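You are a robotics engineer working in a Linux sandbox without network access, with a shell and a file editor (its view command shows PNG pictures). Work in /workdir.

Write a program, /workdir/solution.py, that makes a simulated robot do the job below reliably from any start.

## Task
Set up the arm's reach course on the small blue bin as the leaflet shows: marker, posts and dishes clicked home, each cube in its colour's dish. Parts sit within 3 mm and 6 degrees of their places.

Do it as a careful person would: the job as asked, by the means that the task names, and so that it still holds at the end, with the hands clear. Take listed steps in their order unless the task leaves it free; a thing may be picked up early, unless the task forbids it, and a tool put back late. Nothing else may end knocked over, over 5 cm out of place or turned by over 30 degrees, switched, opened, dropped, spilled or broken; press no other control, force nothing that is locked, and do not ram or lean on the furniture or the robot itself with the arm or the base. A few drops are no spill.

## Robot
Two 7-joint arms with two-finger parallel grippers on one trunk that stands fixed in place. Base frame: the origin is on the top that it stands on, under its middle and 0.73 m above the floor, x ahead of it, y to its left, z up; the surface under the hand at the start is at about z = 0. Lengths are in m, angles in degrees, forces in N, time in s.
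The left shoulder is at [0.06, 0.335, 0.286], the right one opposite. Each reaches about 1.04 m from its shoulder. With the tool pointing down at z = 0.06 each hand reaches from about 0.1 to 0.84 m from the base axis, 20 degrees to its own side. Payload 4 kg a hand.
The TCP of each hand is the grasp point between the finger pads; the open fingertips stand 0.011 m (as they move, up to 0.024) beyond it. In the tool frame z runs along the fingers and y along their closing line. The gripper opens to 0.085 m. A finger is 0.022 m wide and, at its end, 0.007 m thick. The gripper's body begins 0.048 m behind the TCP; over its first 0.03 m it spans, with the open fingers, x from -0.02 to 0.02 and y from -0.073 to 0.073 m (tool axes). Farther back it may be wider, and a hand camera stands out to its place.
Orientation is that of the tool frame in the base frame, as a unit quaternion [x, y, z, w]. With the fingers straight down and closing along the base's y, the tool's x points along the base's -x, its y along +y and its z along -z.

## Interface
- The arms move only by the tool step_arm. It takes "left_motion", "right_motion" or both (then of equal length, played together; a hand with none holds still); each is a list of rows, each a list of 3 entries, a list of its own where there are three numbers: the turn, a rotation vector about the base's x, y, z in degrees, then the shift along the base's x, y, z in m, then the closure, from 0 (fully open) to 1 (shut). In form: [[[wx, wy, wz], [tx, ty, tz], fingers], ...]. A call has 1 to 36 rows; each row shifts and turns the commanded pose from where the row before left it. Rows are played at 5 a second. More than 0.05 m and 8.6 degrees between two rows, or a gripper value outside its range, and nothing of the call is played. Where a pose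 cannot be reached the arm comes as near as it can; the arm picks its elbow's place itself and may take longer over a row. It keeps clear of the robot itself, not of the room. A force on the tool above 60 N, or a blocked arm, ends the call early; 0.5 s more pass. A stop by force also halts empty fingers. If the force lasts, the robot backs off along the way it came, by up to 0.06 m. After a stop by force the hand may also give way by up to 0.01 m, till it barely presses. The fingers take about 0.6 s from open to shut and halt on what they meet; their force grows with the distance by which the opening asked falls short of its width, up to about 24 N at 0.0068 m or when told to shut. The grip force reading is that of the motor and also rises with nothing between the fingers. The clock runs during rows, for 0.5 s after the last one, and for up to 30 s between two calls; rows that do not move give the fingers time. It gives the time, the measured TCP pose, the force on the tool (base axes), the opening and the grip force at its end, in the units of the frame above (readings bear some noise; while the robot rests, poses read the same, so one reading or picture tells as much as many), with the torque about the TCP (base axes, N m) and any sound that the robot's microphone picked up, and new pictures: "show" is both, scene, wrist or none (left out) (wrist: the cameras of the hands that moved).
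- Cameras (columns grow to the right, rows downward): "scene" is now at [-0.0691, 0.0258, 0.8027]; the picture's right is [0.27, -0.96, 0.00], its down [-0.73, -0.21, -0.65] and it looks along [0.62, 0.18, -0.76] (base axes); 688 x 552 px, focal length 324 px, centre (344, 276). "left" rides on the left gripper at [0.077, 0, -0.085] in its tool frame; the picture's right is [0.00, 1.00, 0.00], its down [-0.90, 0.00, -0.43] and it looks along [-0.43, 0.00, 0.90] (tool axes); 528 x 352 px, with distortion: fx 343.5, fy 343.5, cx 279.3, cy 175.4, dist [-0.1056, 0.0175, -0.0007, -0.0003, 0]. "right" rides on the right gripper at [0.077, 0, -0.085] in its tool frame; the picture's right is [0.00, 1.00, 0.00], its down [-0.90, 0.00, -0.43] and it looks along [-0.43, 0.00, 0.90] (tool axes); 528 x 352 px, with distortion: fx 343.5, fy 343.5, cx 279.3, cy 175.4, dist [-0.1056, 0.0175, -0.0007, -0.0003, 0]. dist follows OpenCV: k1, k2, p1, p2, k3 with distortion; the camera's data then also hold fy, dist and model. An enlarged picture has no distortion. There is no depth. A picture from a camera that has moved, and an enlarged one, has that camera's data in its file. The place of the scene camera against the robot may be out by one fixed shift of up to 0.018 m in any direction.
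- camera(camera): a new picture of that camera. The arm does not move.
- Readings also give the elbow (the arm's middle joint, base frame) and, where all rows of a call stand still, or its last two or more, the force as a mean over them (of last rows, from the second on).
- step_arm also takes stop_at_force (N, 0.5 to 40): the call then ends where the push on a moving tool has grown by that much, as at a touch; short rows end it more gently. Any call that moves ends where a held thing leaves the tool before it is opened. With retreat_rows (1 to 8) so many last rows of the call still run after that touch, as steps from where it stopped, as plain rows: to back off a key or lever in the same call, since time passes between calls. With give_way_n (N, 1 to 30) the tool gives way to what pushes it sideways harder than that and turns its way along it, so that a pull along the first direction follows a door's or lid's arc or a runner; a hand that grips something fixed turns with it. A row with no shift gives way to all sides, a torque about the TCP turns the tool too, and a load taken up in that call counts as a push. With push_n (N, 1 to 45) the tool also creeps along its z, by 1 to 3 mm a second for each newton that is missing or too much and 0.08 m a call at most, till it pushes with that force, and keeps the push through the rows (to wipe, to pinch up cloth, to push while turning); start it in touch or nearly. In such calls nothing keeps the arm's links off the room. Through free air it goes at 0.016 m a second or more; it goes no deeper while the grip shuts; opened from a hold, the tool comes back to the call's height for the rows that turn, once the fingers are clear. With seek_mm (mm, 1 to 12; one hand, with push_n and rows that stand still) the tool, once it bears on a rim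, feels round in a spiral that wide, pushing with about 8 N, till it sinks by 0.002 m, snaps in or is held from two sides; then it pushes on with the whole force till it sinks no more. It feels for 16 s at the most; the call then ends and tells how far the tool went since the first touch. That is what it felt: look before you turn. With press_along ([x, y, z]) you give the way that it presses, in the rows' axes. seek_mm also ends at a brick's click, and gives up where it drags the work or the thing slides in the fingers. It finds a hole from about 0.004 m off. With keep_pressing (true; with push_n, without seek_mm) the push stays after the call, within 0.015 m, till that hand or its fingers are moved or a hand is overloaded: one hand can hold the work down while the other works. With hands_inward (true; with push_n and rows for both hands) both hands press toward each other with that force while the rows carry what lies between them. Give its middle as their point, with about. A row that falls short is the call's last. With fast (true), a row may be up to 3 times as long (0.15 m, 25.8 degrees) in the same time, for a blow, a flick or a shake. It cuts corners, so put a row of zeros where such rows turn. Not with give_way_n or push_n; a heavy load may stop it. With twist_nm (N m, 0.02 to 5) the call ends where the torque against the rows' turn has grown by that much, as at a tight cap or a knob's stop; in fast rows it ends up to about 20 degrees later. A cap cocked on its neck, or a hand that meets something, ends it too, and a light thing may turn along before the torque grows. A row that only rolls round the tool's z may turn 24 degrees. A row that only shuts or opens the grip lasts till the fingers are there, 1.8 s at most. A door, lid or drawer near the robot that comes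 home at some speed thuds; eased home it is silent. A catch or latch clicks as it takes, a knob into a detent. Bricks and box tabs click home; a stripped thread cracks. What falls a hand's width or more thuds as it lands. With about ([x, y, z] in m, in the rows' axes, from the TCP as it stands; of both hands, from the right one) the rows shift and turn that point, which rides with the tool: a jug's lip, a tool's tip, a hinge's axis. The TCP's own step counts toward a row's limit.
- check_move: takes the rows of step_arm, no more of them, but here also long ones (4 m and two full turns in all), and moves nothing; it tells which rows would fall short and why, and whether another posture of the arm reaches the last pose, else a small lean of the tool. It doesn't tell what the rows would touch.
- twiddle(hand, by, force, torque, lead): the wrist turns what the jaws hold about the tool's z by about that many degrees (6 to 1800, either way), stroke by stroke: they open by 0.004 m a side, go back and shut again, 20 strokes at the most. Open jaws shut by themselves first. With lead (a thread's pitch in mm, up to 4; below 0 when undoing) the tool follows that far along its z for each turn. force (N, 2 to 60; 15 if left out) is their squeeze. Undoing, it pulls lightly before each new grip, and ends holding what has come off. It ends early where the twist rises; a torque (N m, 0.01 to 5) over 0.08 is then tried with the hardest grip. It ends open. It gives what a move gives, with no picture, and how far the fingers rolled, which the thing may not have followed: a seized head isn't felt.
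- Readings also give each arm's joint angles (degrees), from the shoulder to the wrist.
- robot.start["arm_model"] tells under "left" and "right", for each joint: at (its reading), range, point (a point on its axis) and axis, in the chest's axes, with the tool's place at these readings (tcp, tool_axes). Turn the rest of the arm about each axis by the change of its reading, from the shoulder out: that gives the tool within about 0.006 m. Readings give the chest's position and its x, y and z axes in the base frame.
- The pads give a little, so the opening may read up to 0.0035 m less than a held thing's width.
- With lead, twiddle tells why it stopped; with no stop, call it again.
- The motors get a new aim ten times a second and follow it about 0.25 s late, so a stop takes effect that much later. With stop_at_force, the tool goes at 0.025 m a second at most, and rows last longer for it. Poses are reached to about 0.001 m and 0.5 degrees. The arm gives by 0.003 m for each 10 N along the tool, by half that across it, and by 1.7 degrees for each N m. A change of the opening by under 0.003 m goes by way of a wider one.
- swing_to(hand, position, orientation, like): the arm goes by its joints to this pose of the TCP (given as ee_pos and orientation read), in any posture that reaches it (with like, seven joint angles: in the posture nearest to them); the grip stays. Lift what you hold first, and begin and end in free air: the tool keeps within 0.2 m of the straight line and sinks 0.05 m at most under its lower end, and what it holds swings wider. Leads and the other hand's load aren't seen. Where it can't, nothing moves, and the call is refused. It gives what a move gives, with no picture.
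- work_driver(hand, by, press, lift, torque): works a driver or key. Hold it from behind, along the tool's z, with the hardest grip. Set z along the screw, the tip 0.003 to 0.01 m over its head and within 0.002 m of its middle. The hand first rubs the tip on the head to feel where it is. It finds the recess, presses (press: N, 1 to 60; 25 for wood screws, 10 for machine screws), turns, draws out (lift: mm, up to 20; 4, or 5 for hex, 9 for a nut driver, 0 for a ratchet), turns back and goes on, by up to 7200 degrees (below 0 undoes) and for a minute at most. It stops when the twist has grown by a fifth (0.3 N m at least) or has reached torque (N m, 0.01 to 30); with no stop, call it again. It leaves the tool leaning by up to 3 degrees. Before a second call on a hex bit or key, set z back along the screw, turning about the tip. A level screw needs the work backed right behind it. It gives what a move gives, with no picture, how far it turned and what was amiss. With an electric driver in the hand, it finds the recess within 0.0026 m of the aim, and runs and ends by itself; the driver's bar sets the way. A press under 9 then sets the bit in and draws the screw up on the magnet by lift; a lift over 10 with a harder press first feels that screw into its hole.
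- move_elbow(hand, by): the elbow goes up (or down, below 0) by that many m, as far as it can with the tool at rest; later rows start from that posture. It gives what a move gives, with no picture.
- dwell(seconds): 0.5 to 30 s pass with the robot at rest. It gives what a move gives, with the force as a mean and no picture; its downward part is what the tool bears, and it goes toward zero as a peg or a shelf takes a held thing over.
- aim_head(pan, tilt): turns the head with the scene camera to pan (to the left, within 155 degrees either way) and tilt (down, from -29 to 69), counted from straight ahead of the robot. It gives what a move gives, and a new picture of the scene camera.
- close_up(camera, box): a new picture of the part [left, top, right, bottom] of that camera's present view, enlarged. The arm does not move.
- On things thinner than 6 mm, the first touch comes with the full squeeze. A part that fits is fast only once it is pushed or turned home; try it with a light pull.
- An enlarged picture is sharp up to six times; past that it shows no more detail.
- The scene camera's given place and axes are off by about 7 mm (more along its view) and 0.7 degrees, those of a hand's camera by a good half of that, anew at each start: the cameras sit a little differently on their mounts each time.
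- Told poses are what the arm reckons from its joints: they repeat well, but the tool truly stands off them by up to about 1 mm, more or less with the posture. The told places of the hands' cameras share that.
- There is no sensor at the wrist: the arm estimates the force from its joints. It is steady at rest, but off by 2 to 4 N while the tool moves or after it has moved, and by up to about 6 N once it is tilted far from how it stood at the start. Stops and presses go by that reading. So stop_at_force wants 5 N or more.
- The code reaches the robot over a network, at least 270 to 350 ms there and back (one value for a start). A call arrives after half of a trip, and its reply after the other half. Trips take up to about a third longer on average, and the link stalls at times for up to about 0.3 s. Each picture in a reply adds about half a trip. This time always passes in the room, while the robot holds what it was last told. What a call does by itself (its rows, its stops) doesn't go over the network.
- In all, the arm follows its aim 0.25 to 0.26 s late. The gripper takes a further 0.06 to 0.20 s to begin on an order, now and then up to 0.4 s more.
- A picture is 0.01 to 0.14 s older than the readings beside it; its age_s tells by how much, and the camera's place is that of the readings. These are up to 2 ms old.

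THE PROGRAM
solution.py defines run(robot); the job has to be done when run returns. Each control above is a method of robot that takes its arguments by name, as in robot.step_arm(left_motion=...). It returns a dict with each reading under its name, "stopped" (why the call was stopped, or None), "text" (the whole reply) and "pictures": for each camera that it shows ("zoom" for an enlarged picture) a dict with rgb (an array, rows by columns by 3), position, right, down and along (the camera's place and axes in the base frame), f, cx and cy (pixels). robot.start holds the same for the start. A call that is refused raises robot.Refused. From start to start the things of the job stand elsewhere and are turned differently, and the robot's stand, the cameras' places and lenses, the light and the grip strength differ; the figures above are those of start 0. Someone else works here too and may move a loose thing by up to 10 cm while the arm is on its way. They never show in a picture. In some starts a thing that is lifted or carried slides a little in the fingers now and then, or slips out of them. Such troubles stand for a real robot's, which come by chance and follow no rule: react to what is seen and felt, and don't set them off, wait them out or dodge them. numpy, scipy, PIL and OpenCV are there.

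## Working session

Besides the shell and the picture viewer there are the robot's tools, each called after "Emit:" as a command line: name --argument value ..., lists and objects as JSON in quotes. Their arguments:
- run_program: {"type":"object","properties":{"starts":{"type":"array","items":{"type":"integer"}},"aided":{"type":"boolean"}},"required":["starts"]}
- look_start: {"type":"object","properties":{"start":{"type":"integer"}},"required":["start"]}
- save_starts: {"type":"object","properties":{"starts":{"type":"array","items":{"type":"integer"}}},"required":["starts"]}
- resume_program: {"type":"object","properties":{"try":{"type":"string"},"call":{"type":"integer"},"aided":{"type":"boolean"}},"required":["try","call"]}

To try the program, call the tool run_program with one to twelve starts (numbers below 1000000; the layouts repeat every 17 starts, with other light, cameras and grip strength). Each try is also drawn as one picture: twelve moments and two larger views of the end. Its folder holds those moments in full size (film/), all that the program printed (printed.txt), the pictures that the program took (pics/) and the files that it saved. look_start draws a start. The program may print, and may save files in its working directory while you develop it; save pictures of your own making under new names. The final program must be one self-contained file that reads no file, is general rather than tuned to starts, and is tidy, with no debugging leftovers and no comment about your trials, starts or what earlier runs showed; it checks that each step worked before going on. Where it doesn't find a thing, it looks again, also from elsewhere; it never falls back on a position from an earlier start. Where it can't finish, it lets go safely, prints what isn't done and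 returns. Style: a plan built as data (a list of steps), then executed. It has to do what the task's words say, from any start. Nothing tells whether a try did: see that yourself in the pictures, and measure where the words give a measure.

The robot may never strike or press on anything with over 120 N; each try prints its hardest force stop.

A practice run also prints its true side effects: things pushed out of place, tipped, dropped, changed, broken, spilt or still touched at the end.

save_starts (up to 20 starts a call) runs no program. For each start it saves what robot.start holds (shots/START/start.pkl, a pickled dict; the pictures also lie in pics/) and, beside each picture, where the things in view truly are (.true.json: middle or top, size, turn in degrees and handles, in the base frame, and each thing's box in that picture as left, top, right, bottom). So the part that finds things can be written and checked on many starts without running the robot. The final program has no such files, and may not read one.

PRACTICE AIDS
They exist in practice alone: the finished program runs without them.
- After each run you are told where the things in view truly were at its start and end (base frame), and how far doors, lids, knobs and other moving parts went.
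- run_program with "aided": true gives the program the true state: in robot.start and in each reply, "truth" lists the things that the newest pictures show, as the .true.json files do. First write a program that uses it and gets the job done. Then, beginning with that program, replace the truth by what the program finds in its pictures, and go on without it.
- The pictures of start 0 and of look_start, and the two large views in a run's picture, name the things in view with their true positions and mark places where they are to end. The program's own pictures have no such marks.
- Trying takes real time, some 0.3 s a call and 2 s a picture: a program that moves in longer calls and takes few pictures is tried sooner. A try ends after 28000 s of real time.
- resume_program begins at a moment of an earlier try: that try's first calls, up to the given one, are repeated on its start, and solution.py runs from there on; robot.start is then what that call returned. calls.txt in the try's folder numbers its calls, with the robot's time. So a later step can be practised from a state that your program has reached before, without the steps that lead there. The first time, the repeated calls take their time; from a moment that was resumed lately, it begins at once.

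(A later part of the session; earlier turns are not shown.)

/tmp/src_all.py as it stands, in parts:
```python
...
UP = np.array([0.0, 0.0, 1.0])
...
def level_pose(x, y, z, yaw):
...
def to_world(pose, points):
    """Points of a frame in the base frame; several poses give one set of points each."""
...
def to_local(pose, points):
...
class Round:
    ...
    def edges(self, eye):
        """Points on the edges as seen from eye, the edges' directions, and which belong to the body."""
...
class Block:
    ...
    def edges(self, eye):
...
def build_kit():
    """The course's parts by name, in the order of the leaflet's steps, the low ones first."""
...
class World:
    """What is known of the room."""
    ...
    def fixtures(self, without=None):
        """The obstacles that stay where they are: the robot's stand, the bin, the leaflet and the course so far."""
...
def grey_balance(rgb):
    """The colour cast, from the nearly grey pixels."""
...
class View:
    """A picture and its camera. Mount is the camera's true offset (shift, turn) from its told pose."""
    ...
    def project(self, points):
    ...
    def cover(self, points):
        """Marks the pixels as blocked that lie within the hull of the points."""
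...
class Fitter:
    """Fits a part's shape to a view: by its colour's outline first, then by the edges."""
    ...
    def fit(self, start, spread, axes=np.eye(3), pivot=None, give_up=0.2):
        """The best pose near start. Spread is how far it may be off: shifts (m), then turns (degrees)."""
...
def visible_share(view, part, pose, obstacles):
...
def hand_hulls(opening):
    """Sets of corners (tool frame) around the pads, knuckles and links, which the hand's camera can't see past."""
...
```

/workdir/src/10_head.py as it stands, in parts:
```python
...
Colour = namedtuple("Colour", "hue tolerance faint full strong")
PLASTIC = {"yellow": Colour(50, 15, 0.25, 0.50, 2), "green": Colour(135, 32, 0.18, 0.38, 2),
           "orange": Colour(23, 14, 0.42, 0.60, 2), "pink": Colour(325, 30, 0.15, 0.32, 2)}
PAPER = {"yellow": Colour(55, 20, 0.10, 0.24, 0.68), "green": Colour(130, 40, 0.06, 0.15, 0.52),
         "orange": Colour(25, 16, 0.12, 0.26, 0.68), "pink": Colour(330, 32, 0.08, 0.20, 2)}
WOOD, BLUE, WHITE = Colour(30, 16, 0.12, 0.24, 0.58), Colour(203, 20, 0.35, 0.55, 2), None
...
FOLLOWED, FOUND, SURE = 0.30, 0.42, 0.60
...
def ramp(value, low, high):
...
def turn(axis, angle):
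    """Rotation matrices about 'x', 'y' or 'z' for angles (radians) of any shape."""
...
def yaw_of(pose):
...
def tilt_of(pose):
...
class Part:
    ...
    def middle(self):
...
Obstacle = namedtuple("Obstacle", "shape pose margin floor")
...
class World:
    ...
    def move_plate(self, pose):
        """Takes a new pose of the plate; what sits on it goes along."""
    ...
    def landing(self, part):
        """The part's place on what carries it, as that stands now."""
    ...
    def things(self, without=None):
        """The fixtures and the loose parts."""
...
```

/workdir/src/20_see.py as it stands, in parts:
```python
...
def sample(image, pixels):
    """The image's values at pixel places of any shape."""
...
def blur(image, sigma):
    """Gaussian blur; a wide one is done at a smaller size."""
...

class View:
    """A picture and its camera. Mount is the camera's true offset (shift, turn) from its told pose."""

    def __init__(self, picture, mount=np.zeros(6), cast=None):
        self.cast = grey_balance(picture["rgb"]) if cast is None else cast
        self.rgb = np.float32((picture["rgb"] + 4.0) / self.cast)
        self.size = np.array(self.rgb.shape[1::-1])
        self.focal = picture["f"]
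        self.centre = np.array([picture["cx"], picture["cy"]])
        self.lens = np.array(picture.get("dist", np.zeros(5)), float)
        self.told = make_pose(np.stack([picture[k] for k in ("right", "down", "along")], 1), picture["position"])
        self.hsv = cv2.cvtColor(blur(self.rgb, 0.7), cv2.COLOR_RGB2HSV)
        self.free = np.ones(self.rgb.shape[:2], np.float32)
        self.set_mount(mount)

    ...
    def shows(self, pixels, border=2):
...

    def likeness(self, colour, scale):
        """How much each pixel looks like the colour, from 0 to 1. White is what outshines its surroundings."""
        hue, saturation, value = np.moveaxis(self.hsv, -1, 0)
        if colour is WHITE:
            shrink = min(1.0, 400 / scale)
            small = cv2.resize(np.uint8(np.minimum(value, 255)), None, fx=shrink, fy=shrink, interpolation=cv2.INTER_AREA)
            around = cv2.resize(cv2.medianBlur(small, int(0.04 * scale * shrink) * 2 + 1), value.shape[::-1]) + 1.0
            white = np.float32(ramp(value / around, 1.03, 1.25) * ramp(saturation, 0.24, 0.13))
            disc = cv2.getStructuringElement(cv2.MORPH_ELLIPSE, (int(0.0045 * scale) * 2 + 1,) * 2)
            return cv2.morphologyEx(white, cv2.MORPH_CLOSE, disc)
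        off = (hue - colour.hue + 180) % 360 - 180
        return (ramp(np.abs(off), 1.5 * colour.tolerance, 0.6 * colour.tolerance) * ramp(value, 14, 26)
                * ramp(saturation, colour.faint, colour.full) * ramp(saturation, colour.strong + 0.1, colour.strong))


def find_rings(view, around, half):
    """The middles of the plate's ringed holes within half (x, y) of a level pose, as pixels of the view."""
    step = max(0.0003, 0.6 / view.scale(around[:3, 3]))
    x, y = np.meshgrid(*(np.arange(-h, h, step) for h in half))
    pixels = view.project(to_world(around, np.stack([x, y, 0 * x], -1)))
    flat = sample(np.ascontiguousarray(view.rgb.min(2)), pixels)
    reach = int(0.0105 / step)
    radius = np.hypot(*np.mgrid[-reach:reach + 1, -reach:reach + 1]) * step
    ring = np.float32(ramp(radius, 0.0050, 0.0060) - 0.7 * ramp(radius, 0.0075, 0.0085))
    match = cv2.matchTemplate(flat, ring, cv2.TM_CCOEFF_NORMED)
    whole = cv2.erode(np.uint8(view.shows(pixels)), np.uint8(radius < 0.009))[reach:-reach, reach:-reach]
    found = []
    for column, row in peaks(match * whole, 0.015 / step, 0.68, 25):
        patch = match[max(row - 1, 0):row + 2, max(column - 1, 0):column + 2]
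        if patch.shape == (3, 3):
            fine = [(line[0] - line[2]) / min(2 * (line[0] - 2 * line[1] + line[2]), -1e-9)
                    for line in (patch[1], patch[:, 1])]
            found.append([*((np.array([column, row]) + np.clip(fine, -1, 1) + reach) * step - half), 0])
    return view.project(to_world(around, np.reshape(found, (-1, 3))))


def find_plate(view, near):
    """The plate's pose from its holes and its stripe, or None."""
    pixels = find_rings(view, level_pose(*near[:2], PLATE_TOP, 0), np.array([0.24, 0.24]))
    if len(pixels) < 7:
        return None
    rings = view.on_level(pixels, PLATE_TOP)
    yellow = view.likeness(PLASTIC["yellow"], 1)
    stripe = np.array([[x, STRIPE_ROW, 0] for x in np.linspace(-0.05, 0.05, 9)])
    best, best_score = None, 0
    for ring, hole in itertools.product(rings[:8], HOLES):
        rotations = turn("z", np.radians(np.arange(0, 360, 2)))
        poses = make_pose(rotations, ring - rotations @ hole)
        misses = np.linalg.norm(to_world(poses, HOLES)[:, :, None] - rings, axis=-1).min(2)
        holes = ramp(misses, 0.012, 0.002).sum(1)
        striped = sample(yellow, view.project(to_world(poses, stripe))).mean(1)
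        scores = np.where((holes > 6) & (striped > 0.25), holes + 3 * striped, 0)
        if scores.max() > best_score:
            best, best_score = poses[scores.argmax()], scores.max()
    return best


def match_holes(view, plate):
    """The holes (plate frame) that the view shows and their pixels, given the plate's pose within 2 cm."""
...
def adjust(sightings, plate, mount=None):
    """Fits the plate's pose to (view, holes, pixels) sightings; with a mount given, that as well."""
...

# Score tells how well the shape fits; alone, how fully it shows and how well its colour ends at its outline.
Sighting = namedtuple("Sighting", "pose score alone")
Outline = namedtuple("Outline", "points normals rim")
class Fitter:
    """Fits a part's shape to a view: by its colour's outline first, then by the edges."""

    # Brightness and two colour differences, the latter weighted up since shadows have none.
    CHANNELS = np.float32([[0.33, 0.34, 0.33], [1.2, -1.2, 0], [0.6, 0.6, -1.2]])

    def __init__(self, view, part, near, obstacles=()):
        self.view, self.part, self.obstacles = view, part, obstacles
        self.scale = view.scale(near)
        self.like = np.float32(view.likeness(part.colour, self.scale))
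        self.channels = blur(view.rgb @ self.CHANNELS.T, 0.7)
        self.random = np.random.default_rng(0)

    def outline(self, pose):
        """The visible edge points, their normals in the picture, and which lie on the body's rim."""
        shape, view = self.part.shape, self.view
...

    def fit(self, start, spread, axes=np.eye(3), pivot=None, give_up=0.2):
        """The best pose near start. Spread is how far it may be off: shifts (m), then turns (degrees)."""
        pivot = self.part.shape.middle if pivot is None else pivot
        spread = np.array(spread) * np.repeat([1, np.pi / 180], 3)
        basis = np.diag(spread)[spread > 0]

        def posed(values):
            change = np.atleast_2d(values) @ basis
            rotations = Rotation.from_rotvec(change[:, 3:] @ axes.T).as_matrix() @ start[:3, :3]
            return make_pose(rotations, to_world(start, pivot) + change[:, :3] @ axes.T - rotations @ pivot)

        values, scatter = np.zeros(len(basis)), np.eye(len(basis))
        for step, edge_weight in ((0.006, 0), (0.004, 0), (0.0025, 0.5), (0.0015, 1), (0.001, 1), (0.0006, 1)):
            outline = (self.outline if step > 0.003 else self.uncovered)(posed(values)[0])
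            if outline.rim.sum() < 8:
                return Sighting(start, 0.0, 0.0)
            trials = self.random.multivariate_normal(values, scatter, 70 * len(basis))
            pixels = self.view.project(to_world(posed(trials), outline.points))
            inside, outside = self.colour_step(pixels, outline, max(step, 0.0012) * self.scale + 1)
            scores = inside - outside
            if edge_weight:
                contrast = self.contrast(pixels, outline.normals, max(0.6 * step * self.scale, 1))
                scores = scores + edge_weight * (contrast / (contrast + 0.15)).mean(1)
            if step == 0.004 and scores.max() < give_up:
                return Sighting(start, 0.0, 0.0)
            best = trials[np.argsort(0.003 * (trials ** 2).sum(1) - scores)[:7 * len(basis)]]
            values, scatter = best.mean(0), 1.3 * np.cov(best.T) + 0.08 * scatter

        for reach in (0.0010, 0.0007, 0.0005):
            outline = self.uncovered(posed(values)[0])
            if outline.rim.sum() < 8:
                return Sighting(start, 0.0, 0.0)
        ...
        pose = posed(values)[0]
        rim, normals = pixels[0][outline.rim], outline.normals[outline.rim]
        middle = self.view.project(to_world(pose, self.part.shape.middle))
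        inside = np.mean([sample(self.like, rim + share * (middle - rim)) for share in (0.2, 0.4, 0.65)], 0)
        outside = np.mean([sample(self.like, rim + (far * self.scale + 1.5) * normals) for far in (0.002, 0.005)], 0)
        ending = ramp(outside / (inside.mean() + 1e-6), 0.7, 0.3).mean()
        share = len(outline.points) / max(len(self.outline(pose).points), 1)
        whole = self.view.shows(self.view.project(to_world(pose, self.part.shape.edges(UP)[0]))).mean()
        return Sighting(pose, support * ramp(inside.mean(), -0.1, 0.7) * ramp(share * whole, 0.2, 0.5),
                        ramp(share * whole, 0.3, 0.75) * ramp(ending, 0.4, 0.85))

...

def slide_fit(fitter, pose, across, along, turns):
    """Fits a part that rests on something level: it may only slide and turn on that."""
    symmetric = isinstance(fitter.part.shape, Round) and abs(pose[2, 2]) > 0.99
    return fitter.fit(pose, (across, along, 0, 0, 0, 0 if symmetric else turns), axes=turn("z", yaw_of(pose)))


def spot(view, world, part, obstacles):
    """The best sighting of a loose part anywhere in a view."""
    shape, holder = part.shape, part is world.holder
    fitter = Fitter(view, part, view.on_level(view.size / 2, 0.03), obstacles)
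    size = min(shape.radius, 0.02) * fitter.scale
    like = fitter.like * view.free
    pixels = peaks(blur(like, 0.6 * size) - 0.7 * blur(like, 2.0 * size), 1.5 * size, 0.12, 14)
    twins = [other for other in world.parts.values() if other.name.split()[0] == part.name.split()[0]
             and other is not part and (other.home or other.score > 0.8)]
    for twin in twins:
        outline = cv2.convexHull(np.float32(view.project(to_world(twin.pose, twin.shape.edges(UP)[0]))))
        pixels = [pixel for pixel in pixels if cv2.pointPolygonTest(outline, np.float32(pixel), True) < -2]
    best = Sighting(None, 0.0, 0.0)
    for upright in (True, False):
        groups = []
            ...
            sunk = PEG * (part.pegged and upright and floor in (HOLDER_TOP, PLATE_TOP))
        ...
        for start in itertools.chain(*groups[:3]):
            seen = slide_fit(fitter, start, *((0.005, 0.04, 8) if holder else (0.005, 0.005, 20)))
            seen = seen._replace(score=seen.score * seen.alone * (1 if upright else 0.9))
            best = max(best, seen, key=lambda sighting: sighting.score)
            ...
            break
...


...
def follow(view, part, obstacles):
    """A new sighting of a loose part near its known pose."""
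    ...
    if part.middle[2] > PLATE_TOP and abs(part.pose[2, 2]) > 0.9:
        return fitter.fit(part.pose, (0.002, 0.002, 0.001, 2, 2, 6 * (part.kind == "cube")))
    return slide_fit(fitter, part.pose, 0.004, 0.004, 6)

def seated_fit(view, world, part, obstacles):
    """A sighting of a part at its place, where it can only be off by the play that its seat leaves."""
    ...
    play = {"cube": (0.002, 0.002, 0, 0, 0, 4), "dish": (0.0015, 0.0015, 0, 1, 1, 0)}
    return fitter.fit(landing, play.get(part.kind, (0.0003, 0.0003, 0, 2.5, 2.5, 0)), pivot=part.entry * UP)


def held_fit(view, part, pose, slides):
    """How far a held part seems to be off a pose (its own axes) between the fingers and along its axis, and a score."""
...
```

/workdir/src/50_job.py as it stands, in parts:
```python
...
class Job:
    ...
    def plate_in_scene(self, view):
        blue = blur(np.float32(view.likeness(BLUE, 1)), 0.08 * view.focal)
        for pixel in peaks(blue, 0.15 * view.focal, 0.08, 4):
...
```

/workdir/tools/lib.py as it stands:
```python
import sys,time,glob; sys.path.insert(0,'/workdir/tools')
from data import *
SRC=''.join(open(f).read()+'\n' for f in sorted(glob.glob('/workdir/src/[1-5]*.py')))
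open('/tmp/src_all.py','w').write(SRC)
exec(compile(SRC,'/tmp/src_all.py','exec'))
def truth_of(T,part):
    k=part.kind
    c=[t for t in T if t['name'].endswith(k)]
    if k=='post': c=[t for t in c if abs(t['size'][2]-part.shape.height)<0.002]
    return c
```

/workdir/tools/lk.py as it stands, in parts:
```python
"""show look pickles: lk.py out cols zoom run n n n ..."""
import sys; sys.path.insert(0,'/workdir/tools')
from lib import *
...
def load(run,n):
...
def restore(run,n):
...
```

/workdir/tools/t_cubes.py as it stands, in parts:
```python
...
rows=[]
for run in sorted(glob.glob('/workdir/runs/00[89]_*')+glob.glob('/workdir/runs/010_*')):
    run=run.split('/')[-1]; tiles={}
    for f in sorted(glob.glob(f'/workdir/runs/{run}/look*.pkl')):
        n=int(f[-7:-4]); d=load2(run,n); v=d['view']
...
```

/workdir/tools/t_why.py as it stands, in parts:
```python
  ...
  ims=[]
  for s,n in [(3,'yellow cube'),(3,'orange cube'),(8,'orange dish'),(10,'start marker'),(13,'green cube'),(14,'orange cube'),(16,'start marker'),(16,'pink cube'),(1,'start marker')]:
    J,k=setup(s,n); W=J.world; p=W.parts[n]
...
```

View /workdir/view/a.png

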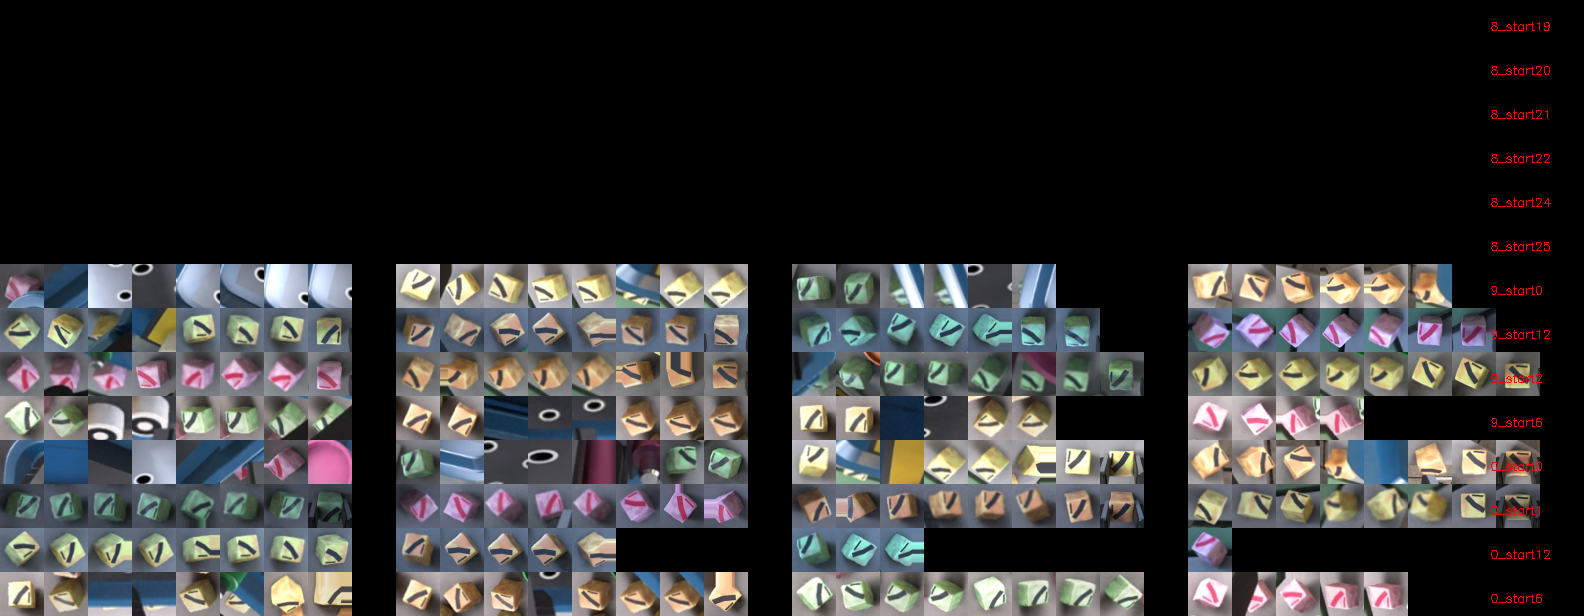

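```bash
cd /workdir && cat > tools/t_cubes2.py <<'E'
import sys; sys.path.insert(0,'/workdir/tools')
from lk import *
W=World(build_kit()); P=W.parts
for run in sorted(glob.glob('/workdir/runs/009_*')+glob.glob('/workdir/runs/010_*')):
    run=run.split('/')[-1]; res={}
    for f in sorted(glob.glob(f'/workdir/runs/{run}/look*.pkl')):
        n=int(f[-7:-4]); d=pickle.load(open(f,'rb'))
        if d['mount'] is None: continue
        cubes=[t for t in d['truth'] or [] if t['name'].endswith('cube') and t['centre'][2]<0.02]
        if not cubes: continue
        rgb=d['pic']['rgb']=cv2.imdecode(d['pic']['png'],1); v=View(d['pic'],d['mount'])
        for c in hand_hulls(d.get('opening',0.085)): v.cover(to_world(d['tool'],c))
        W.plate=d['plate']; W.leaflet=d['leaflet']
        for t in cubes:
            c=np.array(t['centre']); px=v.project(c); pose=level_pose(*c[:2],0,np.radians(t['yaw']))
            if np.linalg.norm(c-v.eye)>0.55 or visible_share(v,P['pink cube'],pose,W.fixtures())<0.7: continue
            m=np.zeros(rgb.shape[:2],np.uint8); pts=to_world(pose,0.85*(P['pink cube'].shape.edges(UP)[0]-[0,0,.0155])+[0,0,.0155])
            cv2.fillConvexPoly(m,cv2.convexHull(np.int32(v.project(pts).round())),1); m=(m>0)&(v.free>0)
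            h,s,val=v.hsv[m].T; top=rgb[m].max(1)
            col=(s>0.1)&(val>0.55*np.median(val)); ok=col&(top<243)
            hh=(h+90)%360-90
            res.setdefault(tuple(np.round(c[:2],2)),[]).append((n,np.median(hh[col]) if col.any() else np.nan,np.median(hh[ok]) if ok.sum()>10 else np.nan,ok.sum()/m.sum(),np.median(s[ok]) if ok.any() else 0))
    print(run)
    for k,r in sorted(res.items(),key=lambda kv:np.nanmedian(np.array(kv[1])[:,2])):
        r=np.array(r)
        if len(r)>1: print('  n%2d all[%4.0f %4.0f] unclipped[%4.0f %4.0f %4.0f] share[%.2f %.2f] sat[%.2f %.2f]'%(len(r),np.nanmin(r[:,1]),np.nanmax(r[:,1]),np.nanmin(r[:,2]),np.nanmedian(r[:,2]),np.nanmax(r[:,2]),r[:,3].min(),np.median(r[:,3]),r[:,4].min(),r[:,4].max()))
E
OMP_NUM_THREADS=1 python3 tools/t_cubes2.py 2>&1 | grep -v Warn
```

```text
009_start0
  n 2 all[ -29  -21] unclipped[ -29  -25  -21] share[0.87 0.94] sat[0.26 0.27]
  n 6 all[  30   46] unclipped[  28   28   34] share[0.14 0.39] sat[0.22 0.58]
  n 7 all[  49   83] unclipped[  46   48   53] share[0.19 0.54] sat[0.28 0.43]
  n 2 all[ 124  126] unclipped[ 124  125  125] share[0.90 0.93] sat[0.19 0.22]
009_start12
  n 6 all[ -24  -14] unclipped[ -24  -19  -14] share[1.00 1.00] sat[0.30 0.30]
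  n 2 all[ -20  -17] unclipped[ -20  -18  -17] share[1.00 1.00] sat[0.33 0.33]
  n 7 all[ -30   -4] unclipped[ -32  -17    0] share[0.47 0.75] sat[0.27 0.35]
  n15 all[  25   33] unclipped[  25   28   33] share[0.70 0.84] sat[0.25 0.44]
  n15 all[  45   59] unclipped[  44   53   58] share[0.70 0.84] sat[0.32 0.43]
  n 7 all[ 136  150] unclipped[ 136  140  150] share[0.81 0.84] sat[0.24 0.30]
009_start2
  n29 all[ -40  -18] unclipped[ -40  -28  -18] share[0.65 0.87] sat[0.23 0.31]
  n22 all[  23   32] unclipped[  23   29   32] share[0.70 0.92] sat[0.38 0.51]
  n11 all[  46   55] unclipped[  46   52   55] share[0.68 0.90] sat[0.30 0.41]
  n 9 all[ 105  124] unclipped[ 105  119  124] share[0.82 0.99] sat[0.22 0.27]
009_start6
  n 4 all[ -32  -14] unclipped[ -59  -16  -13] share[0.22 0.37] sat[0.21 0.30]
  n 5 all[   9   43] unclipped[   7   30   34] share[0.23 0.73] sat[0.26 0.52]
  n 3 all[   4   67] unclipped[   6   43   53] share[0.22 0.26] sat[0.23 0.44]
  n 7 all[  88  163] unclipped[  89  101  163] share[0.10 0.76] sat[0.13 0.29]
010_start0
  n 8 all[ -28  -16] unclipped[ -28  -18  -16] share[0.86 0.98] sat[0.26 0.28]
  n10 all[  22   47] unclipped[  19   28   33] share[0.09 0.31] sat[0.16 0.54]
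  n 3 all[  50   58] unclipped[  50   50   53] share[0.15 0.53] sat[0.22 0.39]
  n 8 all[  53   58] unclipped[  46   52   54] share[0.17 0.58] sat[0.33 0.40]
  n 9 all[  50   62] unclipped[  41   52   56] share[0.06 0.38] sat[0.15 0.43]
  n 8 all[ 117  131] unclipped[ 117  120  131] share[0.73 0.90] sat[0.22 0.24]
010_start1
  n21 all[ -39  -14] unclipped[ -39  -25  -14] share[0.69 0.90] sat[0.27 0.32]
  n18 all[  23   29] unclipped[  23   26   29] share[0.77 0.85] sat[0.44 0.47]
  n14 all[  44   65] unclipped[  44   48   65] share[0.70 0.87] sat[0.28 0.39]
  n24 all[ 113  135] unclipped[ 113  124  135] share[0.78 0.96] sat[0.22 0.25]
010_start12
  n 5 all[  25   33] unclipped[  25   25   33] share[0.75 0.75] sat[0.38 0.44]
  n13 all[  54   63] unclipped[  52   56   62] share[0.74 0.85] sat[0.28 0.34]
  n 3 all[ 134  142] unclipped[ 134  141  142] share[0.75 0.80] sat[0.27 0.29]
010_start6
  n 4 all[ -20  -15] unclipped[ -19  -16  -13] share[0.22 0.48] sat[0.26 0.28]
  n12 all[   8   46] unclipped[   8   32   35] share[0.20 0.74] sat[0.25 0.52]
  n15 all[   4   73] unclipped[   9   46   53] share[0.06 0.74] sat[0.25 0.49]
  n12 all[  98  178] unclipped[  95  103  167] share[0.10 0.63] sat[0.16 0.29]
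```

```bash
cd /workdir && cat > /tmp/t.py <<'E'
import sys; sys.path.insert(0,'/workdir/tools')
from lk import *
for run in sorted(glob.glob('/workdir/runs/009_*')+glob.glob('/workdir/runs/010_*')):
    C=[]
    for f in sorted(glob.glob(f'{run}/look*.pkl')):
        d=pickle.load(open(f,'rb'))
        if d.get('side','left')!='left': continue
        rgb=cv2.imdecode(d['pic']['png'],1); c=grey_balance(rgb); C.append([int(f[-7:-4]),c[0]/c[1],c[2]/c[1]])
    C=np.array(C); m=np.median(C,0)
    print(run[-11:],'med',m[1:].round(2),'first5',np.median(C[:5],0)[1:].round(2),'first12',np.median(C[:12],0)[1:].round(2),'p5',np.percentile(C,5,0)[1:].round(2),'p95',np.percentile(C,95,0)[1:].round(2),'worst',[(int(c[0]),*c[1:].round(2).tolist()) for c in C[np.argsort(-np.abs(C-m)[:,1:].max(1))[:3]]])
E
OMP_NUM_THREADS=1 python3 /tmp/t.py
```

```text
/009_start0 med [0.99 1.05] first5 [1.   1.04] first12 [0.99 1.04] p5 [0.98 0.99] p95 [1.03 1.07] worst [(13, 1.09, 0.92), (10, 1.1, 0.92), (12, 0.95, 0.98)]
009_start12 med [0.9  1.16] first5 [0.96 1.07] first12 [0.94 1.09] p5 [0.88 1.07] p95 [0.95 1.18] worst [(15, 1.01, 0.98), (10, 1.02, 0.98), (17, 0.95, 1.03)]
/009_start2 med [0.97 1.03] first5 [0.97 1.03] first12 [0.97 1.03] p5 [0.95 0.99] p95 [1.   1.04] worst [(59, 1.0, 0.95), (58, 0.99, 0.96), (22, 0.92, 1.1)]
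/009_start6 med [1.02 1.03] first5 [1.03 1.02] first12 [1.03 1.02] p5 [1.   0.91] p95 [1.13 1.05] worst [(10, 0.85, 0.85), (15, 1.14, 0.9), (9, 1.13, 0.91)]
/010_start0 med [0.99 1.05] first5 [1.   1.04] first12 [0.99 1.04] p5 [0.98 0.98] p95 [1.02 1.06] worst [(14, 1.11, 0.92), (10, 1.1, 0.92), (105, 1.09, 0.92)]
/010_start1 med [0.94 1.15] first5 [0.94 1.13] first12 [0.95 1.13] p5 [0.93 1.02] p95 [1.04 1.16] worst [(103, 1.1, 0.96), (108, 1.1, 0.97), (144, 1.1, 0.97)]
010_start12 med [0.9  1.16] first5 [0.96 1.07] first12 [0.94 1.09] p5 [0.88 1.06] p95 [0.96 1.19] worst [(10, 1.02, 0.98), (3, 0.97, 1.04), (2, 0.96, 1.05)]
/010_start6 med [1.02 1.04] first5 [1.03 1.02] first12 [1.03 1.02] p5 [1.01 0.99] p95 [1.05 1.05] worst [(10, 0.85, 0.85), (14, 1.13, 0.91), (9, 1.13, 0.91)]
```

```bash
cd /workdir && cat > /tmp/t.py <<'E'
import sys; sys.path.insert(0,'/workdir/tools')
from lk import *
P=build_kit()
for run in sys.argv[1:]:
    m0={}; last=None; out=''
    print(run)
    for f in sorted(glob.glob(f'/workdir/runs/{run}/look*.pkl')):
        n=int(f[-7:-4]); d=pickle.load(open(f,'rb'))
        if d['mount'] is not None: m0.setdefault(d['side'],d['mount'])
        if not d['held'] or d['opening']<P[d['held']].width-0.004:
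            if out: print(out); out=''
            continue
        d['pic']['rgb']=cv2.imdecode(d['pic']['png'],1); v=View(d['pic'],m0[d['side']])
        for c in hand_hulls(d['opening']): v.cover(to_world(d['tool'],c))
        p=P[d['held']]
        if not out: out='  %3d %-13s'%(n,p.name); g=d['grip']; k=0
        k+=1
        if k>3: continue
        pose=d['tool']@g; F=Fitter(v,p,to_world(pose,p.shape.middle))
        s=F.fit(pose,(0.001,0.001,0,0,0,0),axes=pose[:3,:3],give_up=-1); o=to_local(pose,s.pose[:3,3])*1000
        out+='  x%5.1f y%5.1f s%.2f |'%(o[0],o[1],s.score)
E
(OMP_NUM_THREADS=1 python3 /tmp/t.py 010_start0 > /tmp/o1 &  OMP_NUM_THREADS=1 python3 /tmp/t.py 010_start1 > /tmp/o2; wait); cat /tmp/o1 /tmp/o2; (OMP_NUM_THREADS=1 python3 /tmp/t.py 010_start6 > /tmp/o1 &  OMP_NUM_THREADS=1 python3 /tmp/t.py 010_start12 > /tmp/o2; wait); head -11 /tmp/o1; head -11 /tmp/o2; grep -h calibrated runs/010*/log.txt
```

```text
010_start0
   20 start marker   x  0.2 y  1.0 s0.63 |  x  0.2 y  0.7 s0.57 |  x -0.0 y  0.8 s0.68 |
   26 yellow post    x  0.1 y  1.2 s0.82 |  x -0.9 y  1.0 s0.63 |  x  0.1 y  0.9 s0.78 |
   33 green post     x -0.1 y  1.1 s0.71 |  x -0.2 y  0.9 s0.75 |  x  0.2 y  1.1 s0.80 |
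   39 orange post    x  0.3 y  1.1 s0.72 |  x -0.3 y  0.8 s0.75 |  x -0.3 y  1.1 s0.81 |
   45 pink post      x -0.1 y  0.9 s0.85 |  x  0.1 y  1.3 s0.88 |  x -0.2 y  1.5 s0.85 |
   53 yellow dish    x  0.3 y -0.2 s0.66 |  x  0.2 y -0.2 s0.72 |  x  0.8 y  0.1 s0.63 |
   59 green dish     x -0.6 y -0.3 s0.72 |  x -0.3 y  0.3 s0.67 |  x -0.5 y  0.1 s0.65 |
   65 orange dish    x  0.5 y -0.4 s0.71 |  x  0.6 y -0.4 s0.70 |  x  0.9 y -0.0 s0.70 |
   72 orange dish    x  0.4 y -0.5 s0.70 |  x -0.3 y  0.2 s0.73 |  x  0.3 y -0.1 s0.60 |
   79 orange dish    x  0.3 y -0.5 s0.75 |  x  0.6 y  0.1 s0.62 |  x  0.2 y -0.8 s0.60 |
   86 orange dish    x  0.4 y -0.6 s0.69 |  x -0.4 y -0.1 s0.82 |  x  0.2 y -0.6 s0.68 |
   93 orange dish    x  0.1 y -0.4 s0.75 |  x -1.2 y -0.8 s0.81 |  x -0.3 y -0.5 s0.62 |
  100 pink dish      x  0.1 y -0.5 s0.72 |  x -0.5 y -0.4 s0.78 |  x -0.2 y -0.7 s0.67 |
  106 yellow cube    x -0.2 y  0.3 s0.35 |  x -0.7 y  0.3 s0.29 |  x -3.3 y -0.1 s0.15 |
  116 yellow cube    x -0.3 y -1.0 s0.91 |  x -1.1 y -1.2 s0.89 |
  120 yellow cube    x -0.2 y  0.6 s0.97 |  x -0.9 y  0.2 s0.88 |
  124 yellow cube    x -0.3 y -0.0 s0.82 |  x -0.3 y  0.1 s0.93 |
  128 yellow cube    x  0.0 y -0.6 s0.86 |  x -0.3 y  0.1 s0.93 |
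010_start1
   25 start marker   x  1.8 y -1.0 s0.80 |  x  0.1 y  0.6 s0.32 |  x  0.2 y  0.6 s0.31 |
   31 yellow post    x  0.1 y  0.3 s0.81 |  x  0.4 y  0.4 s0.89 |  x -0.2 y  0.7 s0.76 |
   38 yellow post    x  0.0 y -0.0 s0.65 |  x  0.5 y  0.3 s0.78 |  x -0.4 y  0.2 s0.70 |
   46 green post     x  1.1 y -0.2 s0.31 |  x -4.6 y  0.6 s0.86 |  x -4.1 y  0.7 s0.88 |
   53 orange post    x -0.3 y  0.4 s0.93 |  x  0.1 y  0.0 s0.85 |  x  0.2 y  0.4 s0.89 |
   60 pink post      x -0.5 y  0.3 s0.63 |  x  0.4 y  0.7 s0.86 |  x  0.6 y  0.5 s0.85 |
   67 yellow dish    x -0.1 y  0.4 s0.82 |  x -1.8 y  0.5 s0.76 |  x -0.3 y  0.8 s0.84 |
   74 yellow dish    x  0.3 y  0.5 s0.96 |  x  1.1 y  0.6 s0.85 |  x  0.4 y  0.7 s0.95 |
   80 green dish     x -0.1 y  0.2 s0.93 |  x -0.4 y  0.5 s0.94 |  x -0.4 y  0.3 s0.95 |
   86 orange dish    x  0.1 y  0.6 s0.95 |  x -0.3 y  0.7 s0.94 |  x  0.1 y  0.5 s0.93 |
   92 pink dish      x  0.1 y  1.0 s0.94 |  x  0.1 y  0.7 s0.96 |  x  0.7 y  0.7 s0.83 |
  149 yellow cube    x  0.6 y -0.0 s0.82 |  x  0.6 y  0.4 s0.94 |  x  0.7 y -0.0 s0.91 |
  156 green cube     x  0.7 y  0.5 s0.84 |  x -0.0 y  0.6 s0.91 |  x  0.3 y  0.2 s0.96 |
  163 orange cube    x -0.6 y  0.2 s0.80 |  x -0.5 y  0.1 s0.88 |  x -0.6 y  0.4 s0.95 |
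010_start6
   19 start marker   x -0.0 y  0.6 s0.59 |  x -0.6 y  1.1 s0.67 |  x -0.6 y  0.6 s0.66 |
   25 yellow post    x -0.0 y  1.5 s0.81 |  x  0.1 y  1.6 s0.75 |  x -0.4 y  1.3 s0.79 |
   31 green post     x -0.6 y  1.8 s0.73 |  x  0.6 y  1.3 s0.86 |  x -0.6 y  1.5 s0.86 |
   37 orange post    x  0.0 y  1.0 s0.69 |  x -0.4 y  1.1 s0.80 |  x -0.3 y  0.8 s0.82 |
   43 pink post      x  0.1 y  1.0 s0.78 |  x  0.9 y  0.3 s0.82 |  x  0.1 y  0.5 s0.82 |
   50 yellow dish    x  0.3 y  0.5 s0.88 |  x  0.2 y  0.4 s0.81 |  x  0.7 y  0.3 s0.81 |
   56 green dish     x -0.1 y  0.2 s0.84 |  x -0.6 y  0.3 s0.92 |  x  0.2 y  0.3 s0.88 |
   63 green dish     x -0.2 y  0.5 s0.94 |  x -0.2 y -0.1 s0.90 |  x  0.1 y  0.1 s0.75 |
   70 green dish     x  0.1 y  0.5 s0.86 |  x  0.8 y -0.4 s0.72 |  x -0.5 y -0.2 s0.86 |
   78 orange dish    x  0.0 y  0.6 s0.77 |  x -0.6 y  0.6 s0.86 |  x  0.0 y  0.3 s0.82 |
010_start12
   14 start marker   x -0.2 y -0.7 s0.59 |  x  0.2 y -0.9 s0.53 |  x -0.5 y  0.2 s0.68 |
   20 yellow post    x -0.3 y -0.8 s0.87 |  x -0.2 y -0.4 s0.88 |  x -0.2 y  0.1 s0.94 |
   27 green post     x  2.7 y  0.3 s0.35 |  x -2.2 y -1.5 s0.82 |  x -2.8 y  0.2 s0.77 |
   34 orange post    x -0.2 y -0.5 s0.90 |  x -0.6 y -0.5 s0.86 |  x -0.9 y -0.6 s0.92 |
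   40 pink post      x  0.1 y -0.2 s0.85 |  x -0.1 y -0.2 s0.88 |  x  0.1 y -0.1 s0.88 |
   46 yellow dish    x -0.0 y -0.5 s0.92 |  x -0.4 y -1.1 s0.85 |  x  0.5 y -0.6 s0.84 |
   52 green dish     x  0.1 y -0.5 s0.88 |  x -0.3 y -0.2 s0.95 |  x -0.6 y -0.3 s0.95 |
   58 orange dish    x  0.3 y -0.4 s0.84 |  x -0.6 y  0.2 s0.83 |  x  0.0 y -0.5 s0.76 |
   65 orange dish    x -0.1 y -1.0 s0.97 |  x  0.1 y -0.7 s0.90 |  x  0.3 y -0.2 s0.92 |
   72 orange dish    x  0.3 y -0.6 s0.91 |  x  0.1 y -0.3 s0.88 |  x  0.3 y -0.2 s0.82 |
  63.1 calibrated left [2.2, 0.5, -2.0] [-0.23  0.41 -0.57] plate [0.5896 0.2294 0.134 ] 45.57
  72.8 calibrated left [-2.7, 1.5, 3.3] [ 0.03  0.2  -0.1 ] plate [0.5909 0.2292 0.1332] 45.28
 149.4 calibrated right [-1.7, -2.2, 1.1] [ 0.09  0.36 -0.53] plate [0.5898 0.2304 0.1337] 45.12
  61.9 calibrated left [2.0, -1.6, -0.1] [-0.46  0.35 -0.45] plate [0.5903 0.2306 0.1334] 45.05
  56.3 calibrated left [-0.4, -1.3, -11.1] [-0.34  0.09 -0.77] plate [0.5899 0.2291 0.1337] 45.75
```

```bash
cd /workdir && cat tools/t_follow.py; cat tools/build.py; ls tools; cat tools/data.py | head -30
```

```text
import sys; sys.path.insert(0,'/workdir/tools')
from lk import *
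ims=[];tot=0
for run in sys.argv[1:]:
    for f in sorted(glob.glob(f'/workdir/runs/{run}/look*.pkl')):
        n=int(f[-7:-4]); J,d=restore(run,n); W=J.world
        if d['held'] or d['mount'] is None: continue
        v=d['view']
        for p in W.parts.values():
            if p.home or p.pose is None or p.score==0: continue
            m=to_world(p.pose,[0,0,p.shape.height/2]); c=[t for t in truth_of(d['truth'] or [],p) if np.linalg.norm(m-t['centre'])<0.008]
            if not c: continue
            s=follow(v,p,W.fixtures(without=p)+J.hands.fingers())
            if s is None: continue
            tot+=1
            if s.score<0.35:
                px=v.project(p.middle); print(run,n,p.name,'%.2f'%s.score,'dist%.2f'%np.linalg.norm(p.middle-v.eye),px.round())
                im=cv2.copyMakeBorder(d['pic']['rgb'][...,::-1].copy(),60,60,60,60,0); x,y=np.clip(px,0,[527,351]).astype(int)
                im=cv2.resize(im[y:y+120,x:x+120],(240,240)); cv2.putText(im,f'{run[9:]} {n} {p.name}',(3,14),0,0.5,(0,0,255),1); ims.append(im)
print(tot,len(ims))
cv2.imwrite('view/a.png',mont(ims[:24],6))
import sys,glob
src='\n'.join(open(f).read() for f in sorted(glob.glob('/workdir/src/[1-5]*.py')))
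if len(sys.argv)>1:
    src+=open('/workdir/src/90_dev.py').read()+'MAX_SETBACKS=%s\nSTOP_AFTER=%r\n'%(sys.argv[1],sys.argv[2] if len(sys.argv)>2 else None)
    if len(sys.argv)>3: src+=open(sys.argv[3]).read()
compile(src,'solution.py','exec'); open('/workdir/solution.py','w').write(src); print(len(src.split('\n')),'lines')
base.py
build.py
data.py
exp.py
fp.sh
kin.py
lg.sh
lib.py
lk.py
m.py
mont.py
summ.py
t6.py
t_absent.py
t_cube.py
t_cubes.py
t_cubes2.py
t_follow.py
t_fp.py
t_hand.py
t_hand2.py
t_mask.py
t_pin.py
t_plan.py
t_spot.py
t_why.py
import pickle,json,glob,os,numpy as np,cv2
def layout(s):
    th={}
    fs=glob.glob(f'/workdir/shots/{s%17}/pics/*.true.json')
    for f in fs:
        for t in json.load(open(f))['things']: th[(t['name'],tuple(np.round(t['centre'],2)))]=t
    return list(th.values())
def hand_pics():
    for s in range(17):
        d=pickle.load(open(f'/workdir/shots/{s}/start.pkl','rb'))
        for c in('left','right'):
            yield f's{s}{c}',d['pictures'][c],json.load(open(f'/workdir/shots/{s}/pics/000_{c}.true.json'))['things']
    for f in sorted(glob.glob('/workdir/runs/008_*/v?.pkl')):
        p,t=pickle.load(open(f,'rb')); yield f[14:],p,t
```

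```bash
cd /workdir && cp -r src src_v2 && python3 - <<'E'
import re
p='src/20_see.py'; s=open(p).read()
def rep(a,b,cnt=1):
    global s
    assert s.count(a)==cnt,(a,s.count(a)); s=s.replace(a,b)
rep('''class View:
    """A picture''','''def likeness(hsv, colour):
    """How much each pixel looks like the colour, from 0 to 1."""
    hue, saturation, value = np.moveaxis(hsv, -1, 0)
    off = (hue - colour.hue + 180) % 360 - 180
    return (ramp(np.abs(off), 1.5 * colour.tolerance, 0.6 * colour.tolerance) * ramp(value, 14, 26)
            * ramp(saturation, colour.faint, colour.full) * ramp(saturation, colour.strong + 0.1, colour.strong))


class View:
    """A picture''')
rep('''        self.free = np.ones(''','''        self.glare = blur(np.float32(picture["rgb"].max(2) > 242), 0.7)
        self.free = np.ones(''')
a=s.index('    def likeness(self, colour, scale):'); b=s.index('def find_rings')
s=s[:a]+'''    def mask(self, colour, scale):
        """Where the colour shows. White is what outshines its surroundings; glare takes on the colour beside it."""
        if colour is not WHITE:
            like = np.float32(likeness(self.hsv, colour))
            return np.maximum(like, self.glare * (0.3 + 0.7 * ramp(blur(like, 0.006 * scale), 0.02, 0.12)))
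        _, saturation, value = np.moveaxis(self.hsv, -1, 0)
        shrink = min(1.0, 400 / scale)
        small = cv2.resize(np.uint8(np.minimum(value, 255)), None, fx=shrink, fy=shrink, interpolation=cv2.INTER_AREA)
        around = cv2.resize(cv2.medianBlur(small, int(0.04 * scale * shrink) * 2 + 1), value.shape[::-1]) + 1.0
        white = np.float32(ramp(value / around, 1.03, 1.25) * ramp(saturation, 0.24, 0.13))
        disc = cv2.getStructuringElement(cv2.MORPH_ELLIPSE, (int(0.0045 * scale) * 2 + 1,) * 2)
        return cv2.morphologyEx(white, cv2.MORPH_CLOSE, disc)


'''+s[b:]
rep('yellow = view.likeness(PLASTIC["yellow"], 1)','yellow = likeness(view.hsv, PLASTIC["yellow"])')
rep('np.float32(view.likeness(part.colour, self.scale))','np.float32(view.mask(part.colour, self.scale))')
rep('''# Score tells how well the shape fits; alone, how fully it shows and how well its colour ends at its outline.
Sighting = namedtuple("Sighting", "pose score alone")''','''# Score tells how well the shape fits; alone, how surely it is this part: it shows in full and its colour ends at
# its outline. Tint goes from 0, where it has another part's colour, to 1.
Sighting = namedtuple("Sighting", "pose score alone tint", defaults=(0.0, 0.0, 0.5))''')
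rep('Sighting(start, 0.0, 0.0)','Sighting(start)',3)
rep('Sighting(None, 0.0, 0.0)','Sighting(None)')
rep('''    def fit(self, start, spread, axes=np.eye(3), pivot=None, give_up=0.2):
        """The best pose near start. Spread is how far it may be off: shifts (m), then turns (degrees)."""''','''    def tint(self, pixels):
        """The share of the pixels that have the part's colour rather than another. Those in glare don't tell."""
        palette = list((PAPER if self.part.kind == "cube" else PLASTIC).values())
        if self.part.colour not in palette:
            return 1.0
        hsv = cv2.cvtColor(sample(self.view.rgb, pixels), cv2.COLOR_RGB2HSV)
        likes = np.array([likeness(hsv, colour) for colour in palette])
        telling = (likes.max(0) > 0.3) & (sample(self.view.glare, pixels) < 0.2) & self.view.shows(pixels)
        doubt = 0.015 * telling.size
        return ((likes.argmax(0)[telling] == palette.index(self.part.colour)).sum() + doubt) / (telling.sum() + 2 * doubt)

    def refit(self, start, spread, **frame):
        """Like fit, but a pose close to start holds unless one farther off is clearly better."""
        close = self.fit(start, np.array(spread) / 3, self.STAGES[3:], **frame)
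        far = close if close.score > 0.9 else self.fit(start, spread, self.STAGES, **frame)
        return far if far.score > close.score + 0.05 else close

    def fit(self, start, spread, stages, axes=np.eye(3), pivot=None):
        """The best pose near start. Spread is how far it may be off: shifts (m), then turns (degrees)."""''')
rep('''[0.6, 0.6, -1.2]])
''','''[0.6, 0.6, -1.2]])
    # From coarse to fine: how far to each side of the outline the picture is probed, and the weight of the edges.
    STAGES = ((0.006, 0), (0.004, 0), (0.0025, 0.5), (0.0015, 1), (0.001, 1), (0.0006, 1))
''')
rep('in ((0.006, 0), (0.004, 0), (0.0025, 0.5), (0.0015, 1), (0.001, 1), (0.0006, 1)):','in stages:')
rep('scores.max() < give_up','scores.max() < 0.2')
rep('''        return Sighting(pose, support * ramp(inside.mean(), -0.1, 0.7) * ramp(share * whole, 0.2, 0.5),
                        ramp(share * whole, 0.3, 0.75) * ramp(ending, 0.4, 0.85))''','''        tint = self.tint(np.linspace(rim, middle[None], 14)[1:-2])
        score = support * ramp(inside.mean(), -0.1, 0.7) * ramp(share * whole, 0.2, 0.5) * ramp(tint, 0.2, 0.45)
        alone = ramp(share * whole, 0.3, 0.75) * ramp(ending, 0.4, 0.85) * ramp(tint, 0.2, 0.7)
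        return Sighting(pose, score, alone, tint)''')
a=s.index('def slide_fit'); b=s.index('def spot(')
s=s[:a]+'''def level_spread(part, pose, across, along, turns):
    """The spread of a part that rests on something level: it may only slide and turn on that."""
    symmetric = isinstance(part.shape, Round) and abs(pose[2, 2]) > 0.99
    return across, along, 0, 0, 0, 0 if symmetric else turns


'''+s[b:]
rep('''            seen = slide_fit(fitter, start, *((0.005, 0.04, 8) if holder else (0.005, 0.005, 20)))
''','''            spread = level_spread(part, start, *((0.005, 0.04, 8) if holder else (0.005, 0.005, 20)))
            seen = fitter.fit(start, spread, Fitter.STAGES, axes=turn("z", yaw_of(start)))
''')
rep('''        return fitter.fit(part.pose, (0.002, 0.002, 0.001, 2, 2, 6 * (part.kind == "cube")))
    return slide_fit(fitter, part.pose, 0.004, 0.004, 6)''','''        return fitter.refit(part.pose, (0.002, 0.002, 0.001, 2, 2, 6 * (part.kind == "cube")))
    return fitter.refit(part.pose, level_spread(part, part.pose, 0.004, 0.004, 6))''')
rep('return fitter.fit(landing, play','return fitter.refit(landing, play')
a=s.index('def held_fit')
s=s[:a]+'''def held_fit(view, part, pose, spread):
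    """A sighting of a part between the fingers, which let it shift (by spread, along x, y and z) but not turn."""
    return Fitter(view, part, to_world(pose, part.shape.middle)).refit(pose, (*spread, 0, 0, 0))
'''
open(p,'w').write(s)
p='src/10_head.py'; s=open(p).read()
rep('"yellow": Colour(55, 20,','"yellow": Colour(52, 20,')
open(p,'w').write(s)
p='src/50_job.py'; s=open(p).read()
rep('np.float32(view.likeness(BLUE, 1))','np.float32(likeness(view.hsv, BLUE))')
open(p,'w').write(s)
E
cat > tools/t_refit.py <<'E'
"""follow / seated_fit errors vs truth over logged looks.  usage: t_refit.py run..."""
import sys; sys.path.insert(0,'/workdir/tools')
from lk import *
import os
for run in sys.argv[1:]:
    casts={}; R=[]; S=[]
    for f in sorted(glob.glob(f'/workdir/runs/{run}/look*.pkl')):
        n=int(f[-7:-4]); J,d=restore(run,n); W=J.world
        c=casts.setdefault(d['side'],[]); c.append(grey_balance(d['pic']['rgb']))
        if d['mount'] is None: continue
        v=View(d['pic'],d['mount'],np.median(c,0)); v.free=d['view'].free
        h,pix=match_holes(v,W.plate)
        if len(h)>=3: W.move_plate(adjust([(v,h,pix)],W.plate)[0])
        for p in W.parts.values():
            if p.pose is None or p.name==d['held']: continue
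            obs=W.things(without=p)+([Obstacle(W.parts[d['held']].shape,d['tool']@d['grip'],0,False)] if d['held'] else [])
            if p.seated and p.kind=='post':
                if len(h)<3 or visible_share(v,p,W.landing(p),obs)<0.4 or np.linalg.norm(p.middle-v.eye)>0.3 or any(q.base is p and q.seated for q in W.parts.values()): continue
                t=truth_of(d['truth'] or [],p)
                if not t: continue
                s=seated_fit(v,W,p,obs); S.append((n,s.score,tilt_of(s.pose),t[0]['tilt'],visible_share(v,p,W.landing(p),obs),p.name))
            elif not p.seated and p.score>0 and not d['held']:
                m=to_world(p.pose,[0,0,p.shape.height/2]); t=[t for t in truth_of(d['truth'] or [],p) if np.linalg.norm(m-t['centre'])<0.008]
                if not t or visible_share(v,p,p.pose,obs)<0.6 or np.linalg.norm(p.middle-v.eye)>0.55: continue
                s=follow(v,p,obs); e=to_world(s.pose,[0,0,p.shape.height/2])-t[0]['centre']
                R.append((n,p.name,s.score,s.tint,1000*np.linalg.norm(e[:2]),np.linalg.norm(p.middle-v.eye)))
    print(run,'follow',len(R),'near err rms %.2f'%np.sqrt(np.mean([r[4]**2 for r in R if r[5]<0.25])),'seated',len(S))
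    for r in R:
        if r[2]<0.35 or r[3]<0.6 or (r[4]>2.3 and r[5]<0.25): print('   f %d %s s%.2f tint%.2f err%.1f d%.2f'%r)
    for r in S:
        if abs(r[2]-r[3])>2 and r[1]>FOUND: print('   s %d s%.2f tilt%.1f/%d share%.2f %s'%r)
E
export OMP_NUM_THREADS=1; time (python3 tools/t_refit.py 010_start0 010_start6 > /tmp/o1 2>&1 &  python3 tools/t_refit.py 010_start1 010_start12 > /tmp/o2 2>&1; wait); cat /tmp/o1 /tmp/o2
```

```text
010_start0 follow 84 near err rms 1.15 seated 71
   f 12 yellow cube s0.00 tint0.11 err1.4 d0.43
   f 104 yellow cube s0.68 tint0.37 err0.8 d0.23
   f 105 yellow cube s0.00 tint0.04 err0.7 d0.16
010_start6 follow 78 near err rms 1.10 seated 79
   f 10 yellow cube s0.00 tint0.11 err2.4 d0.38
   f 54 orange cube s0.97 tint0.53 err2.0 d0.19
   s 28 s0.94 tilt2.2/0 share0.74 yellow post
010_start1 follow 114 near err rms 0.98 seated 46
010_start12 follow 59 near err rms 0.85 seated 61
   f 56 orange cube s0.95 tint0.55 err1.4 d0.27
   s 67 s0.79 tilt3.3/0 share0.52 orange post
real	0m50.773s
user	1m30.845s
sys	0m4.442s
```

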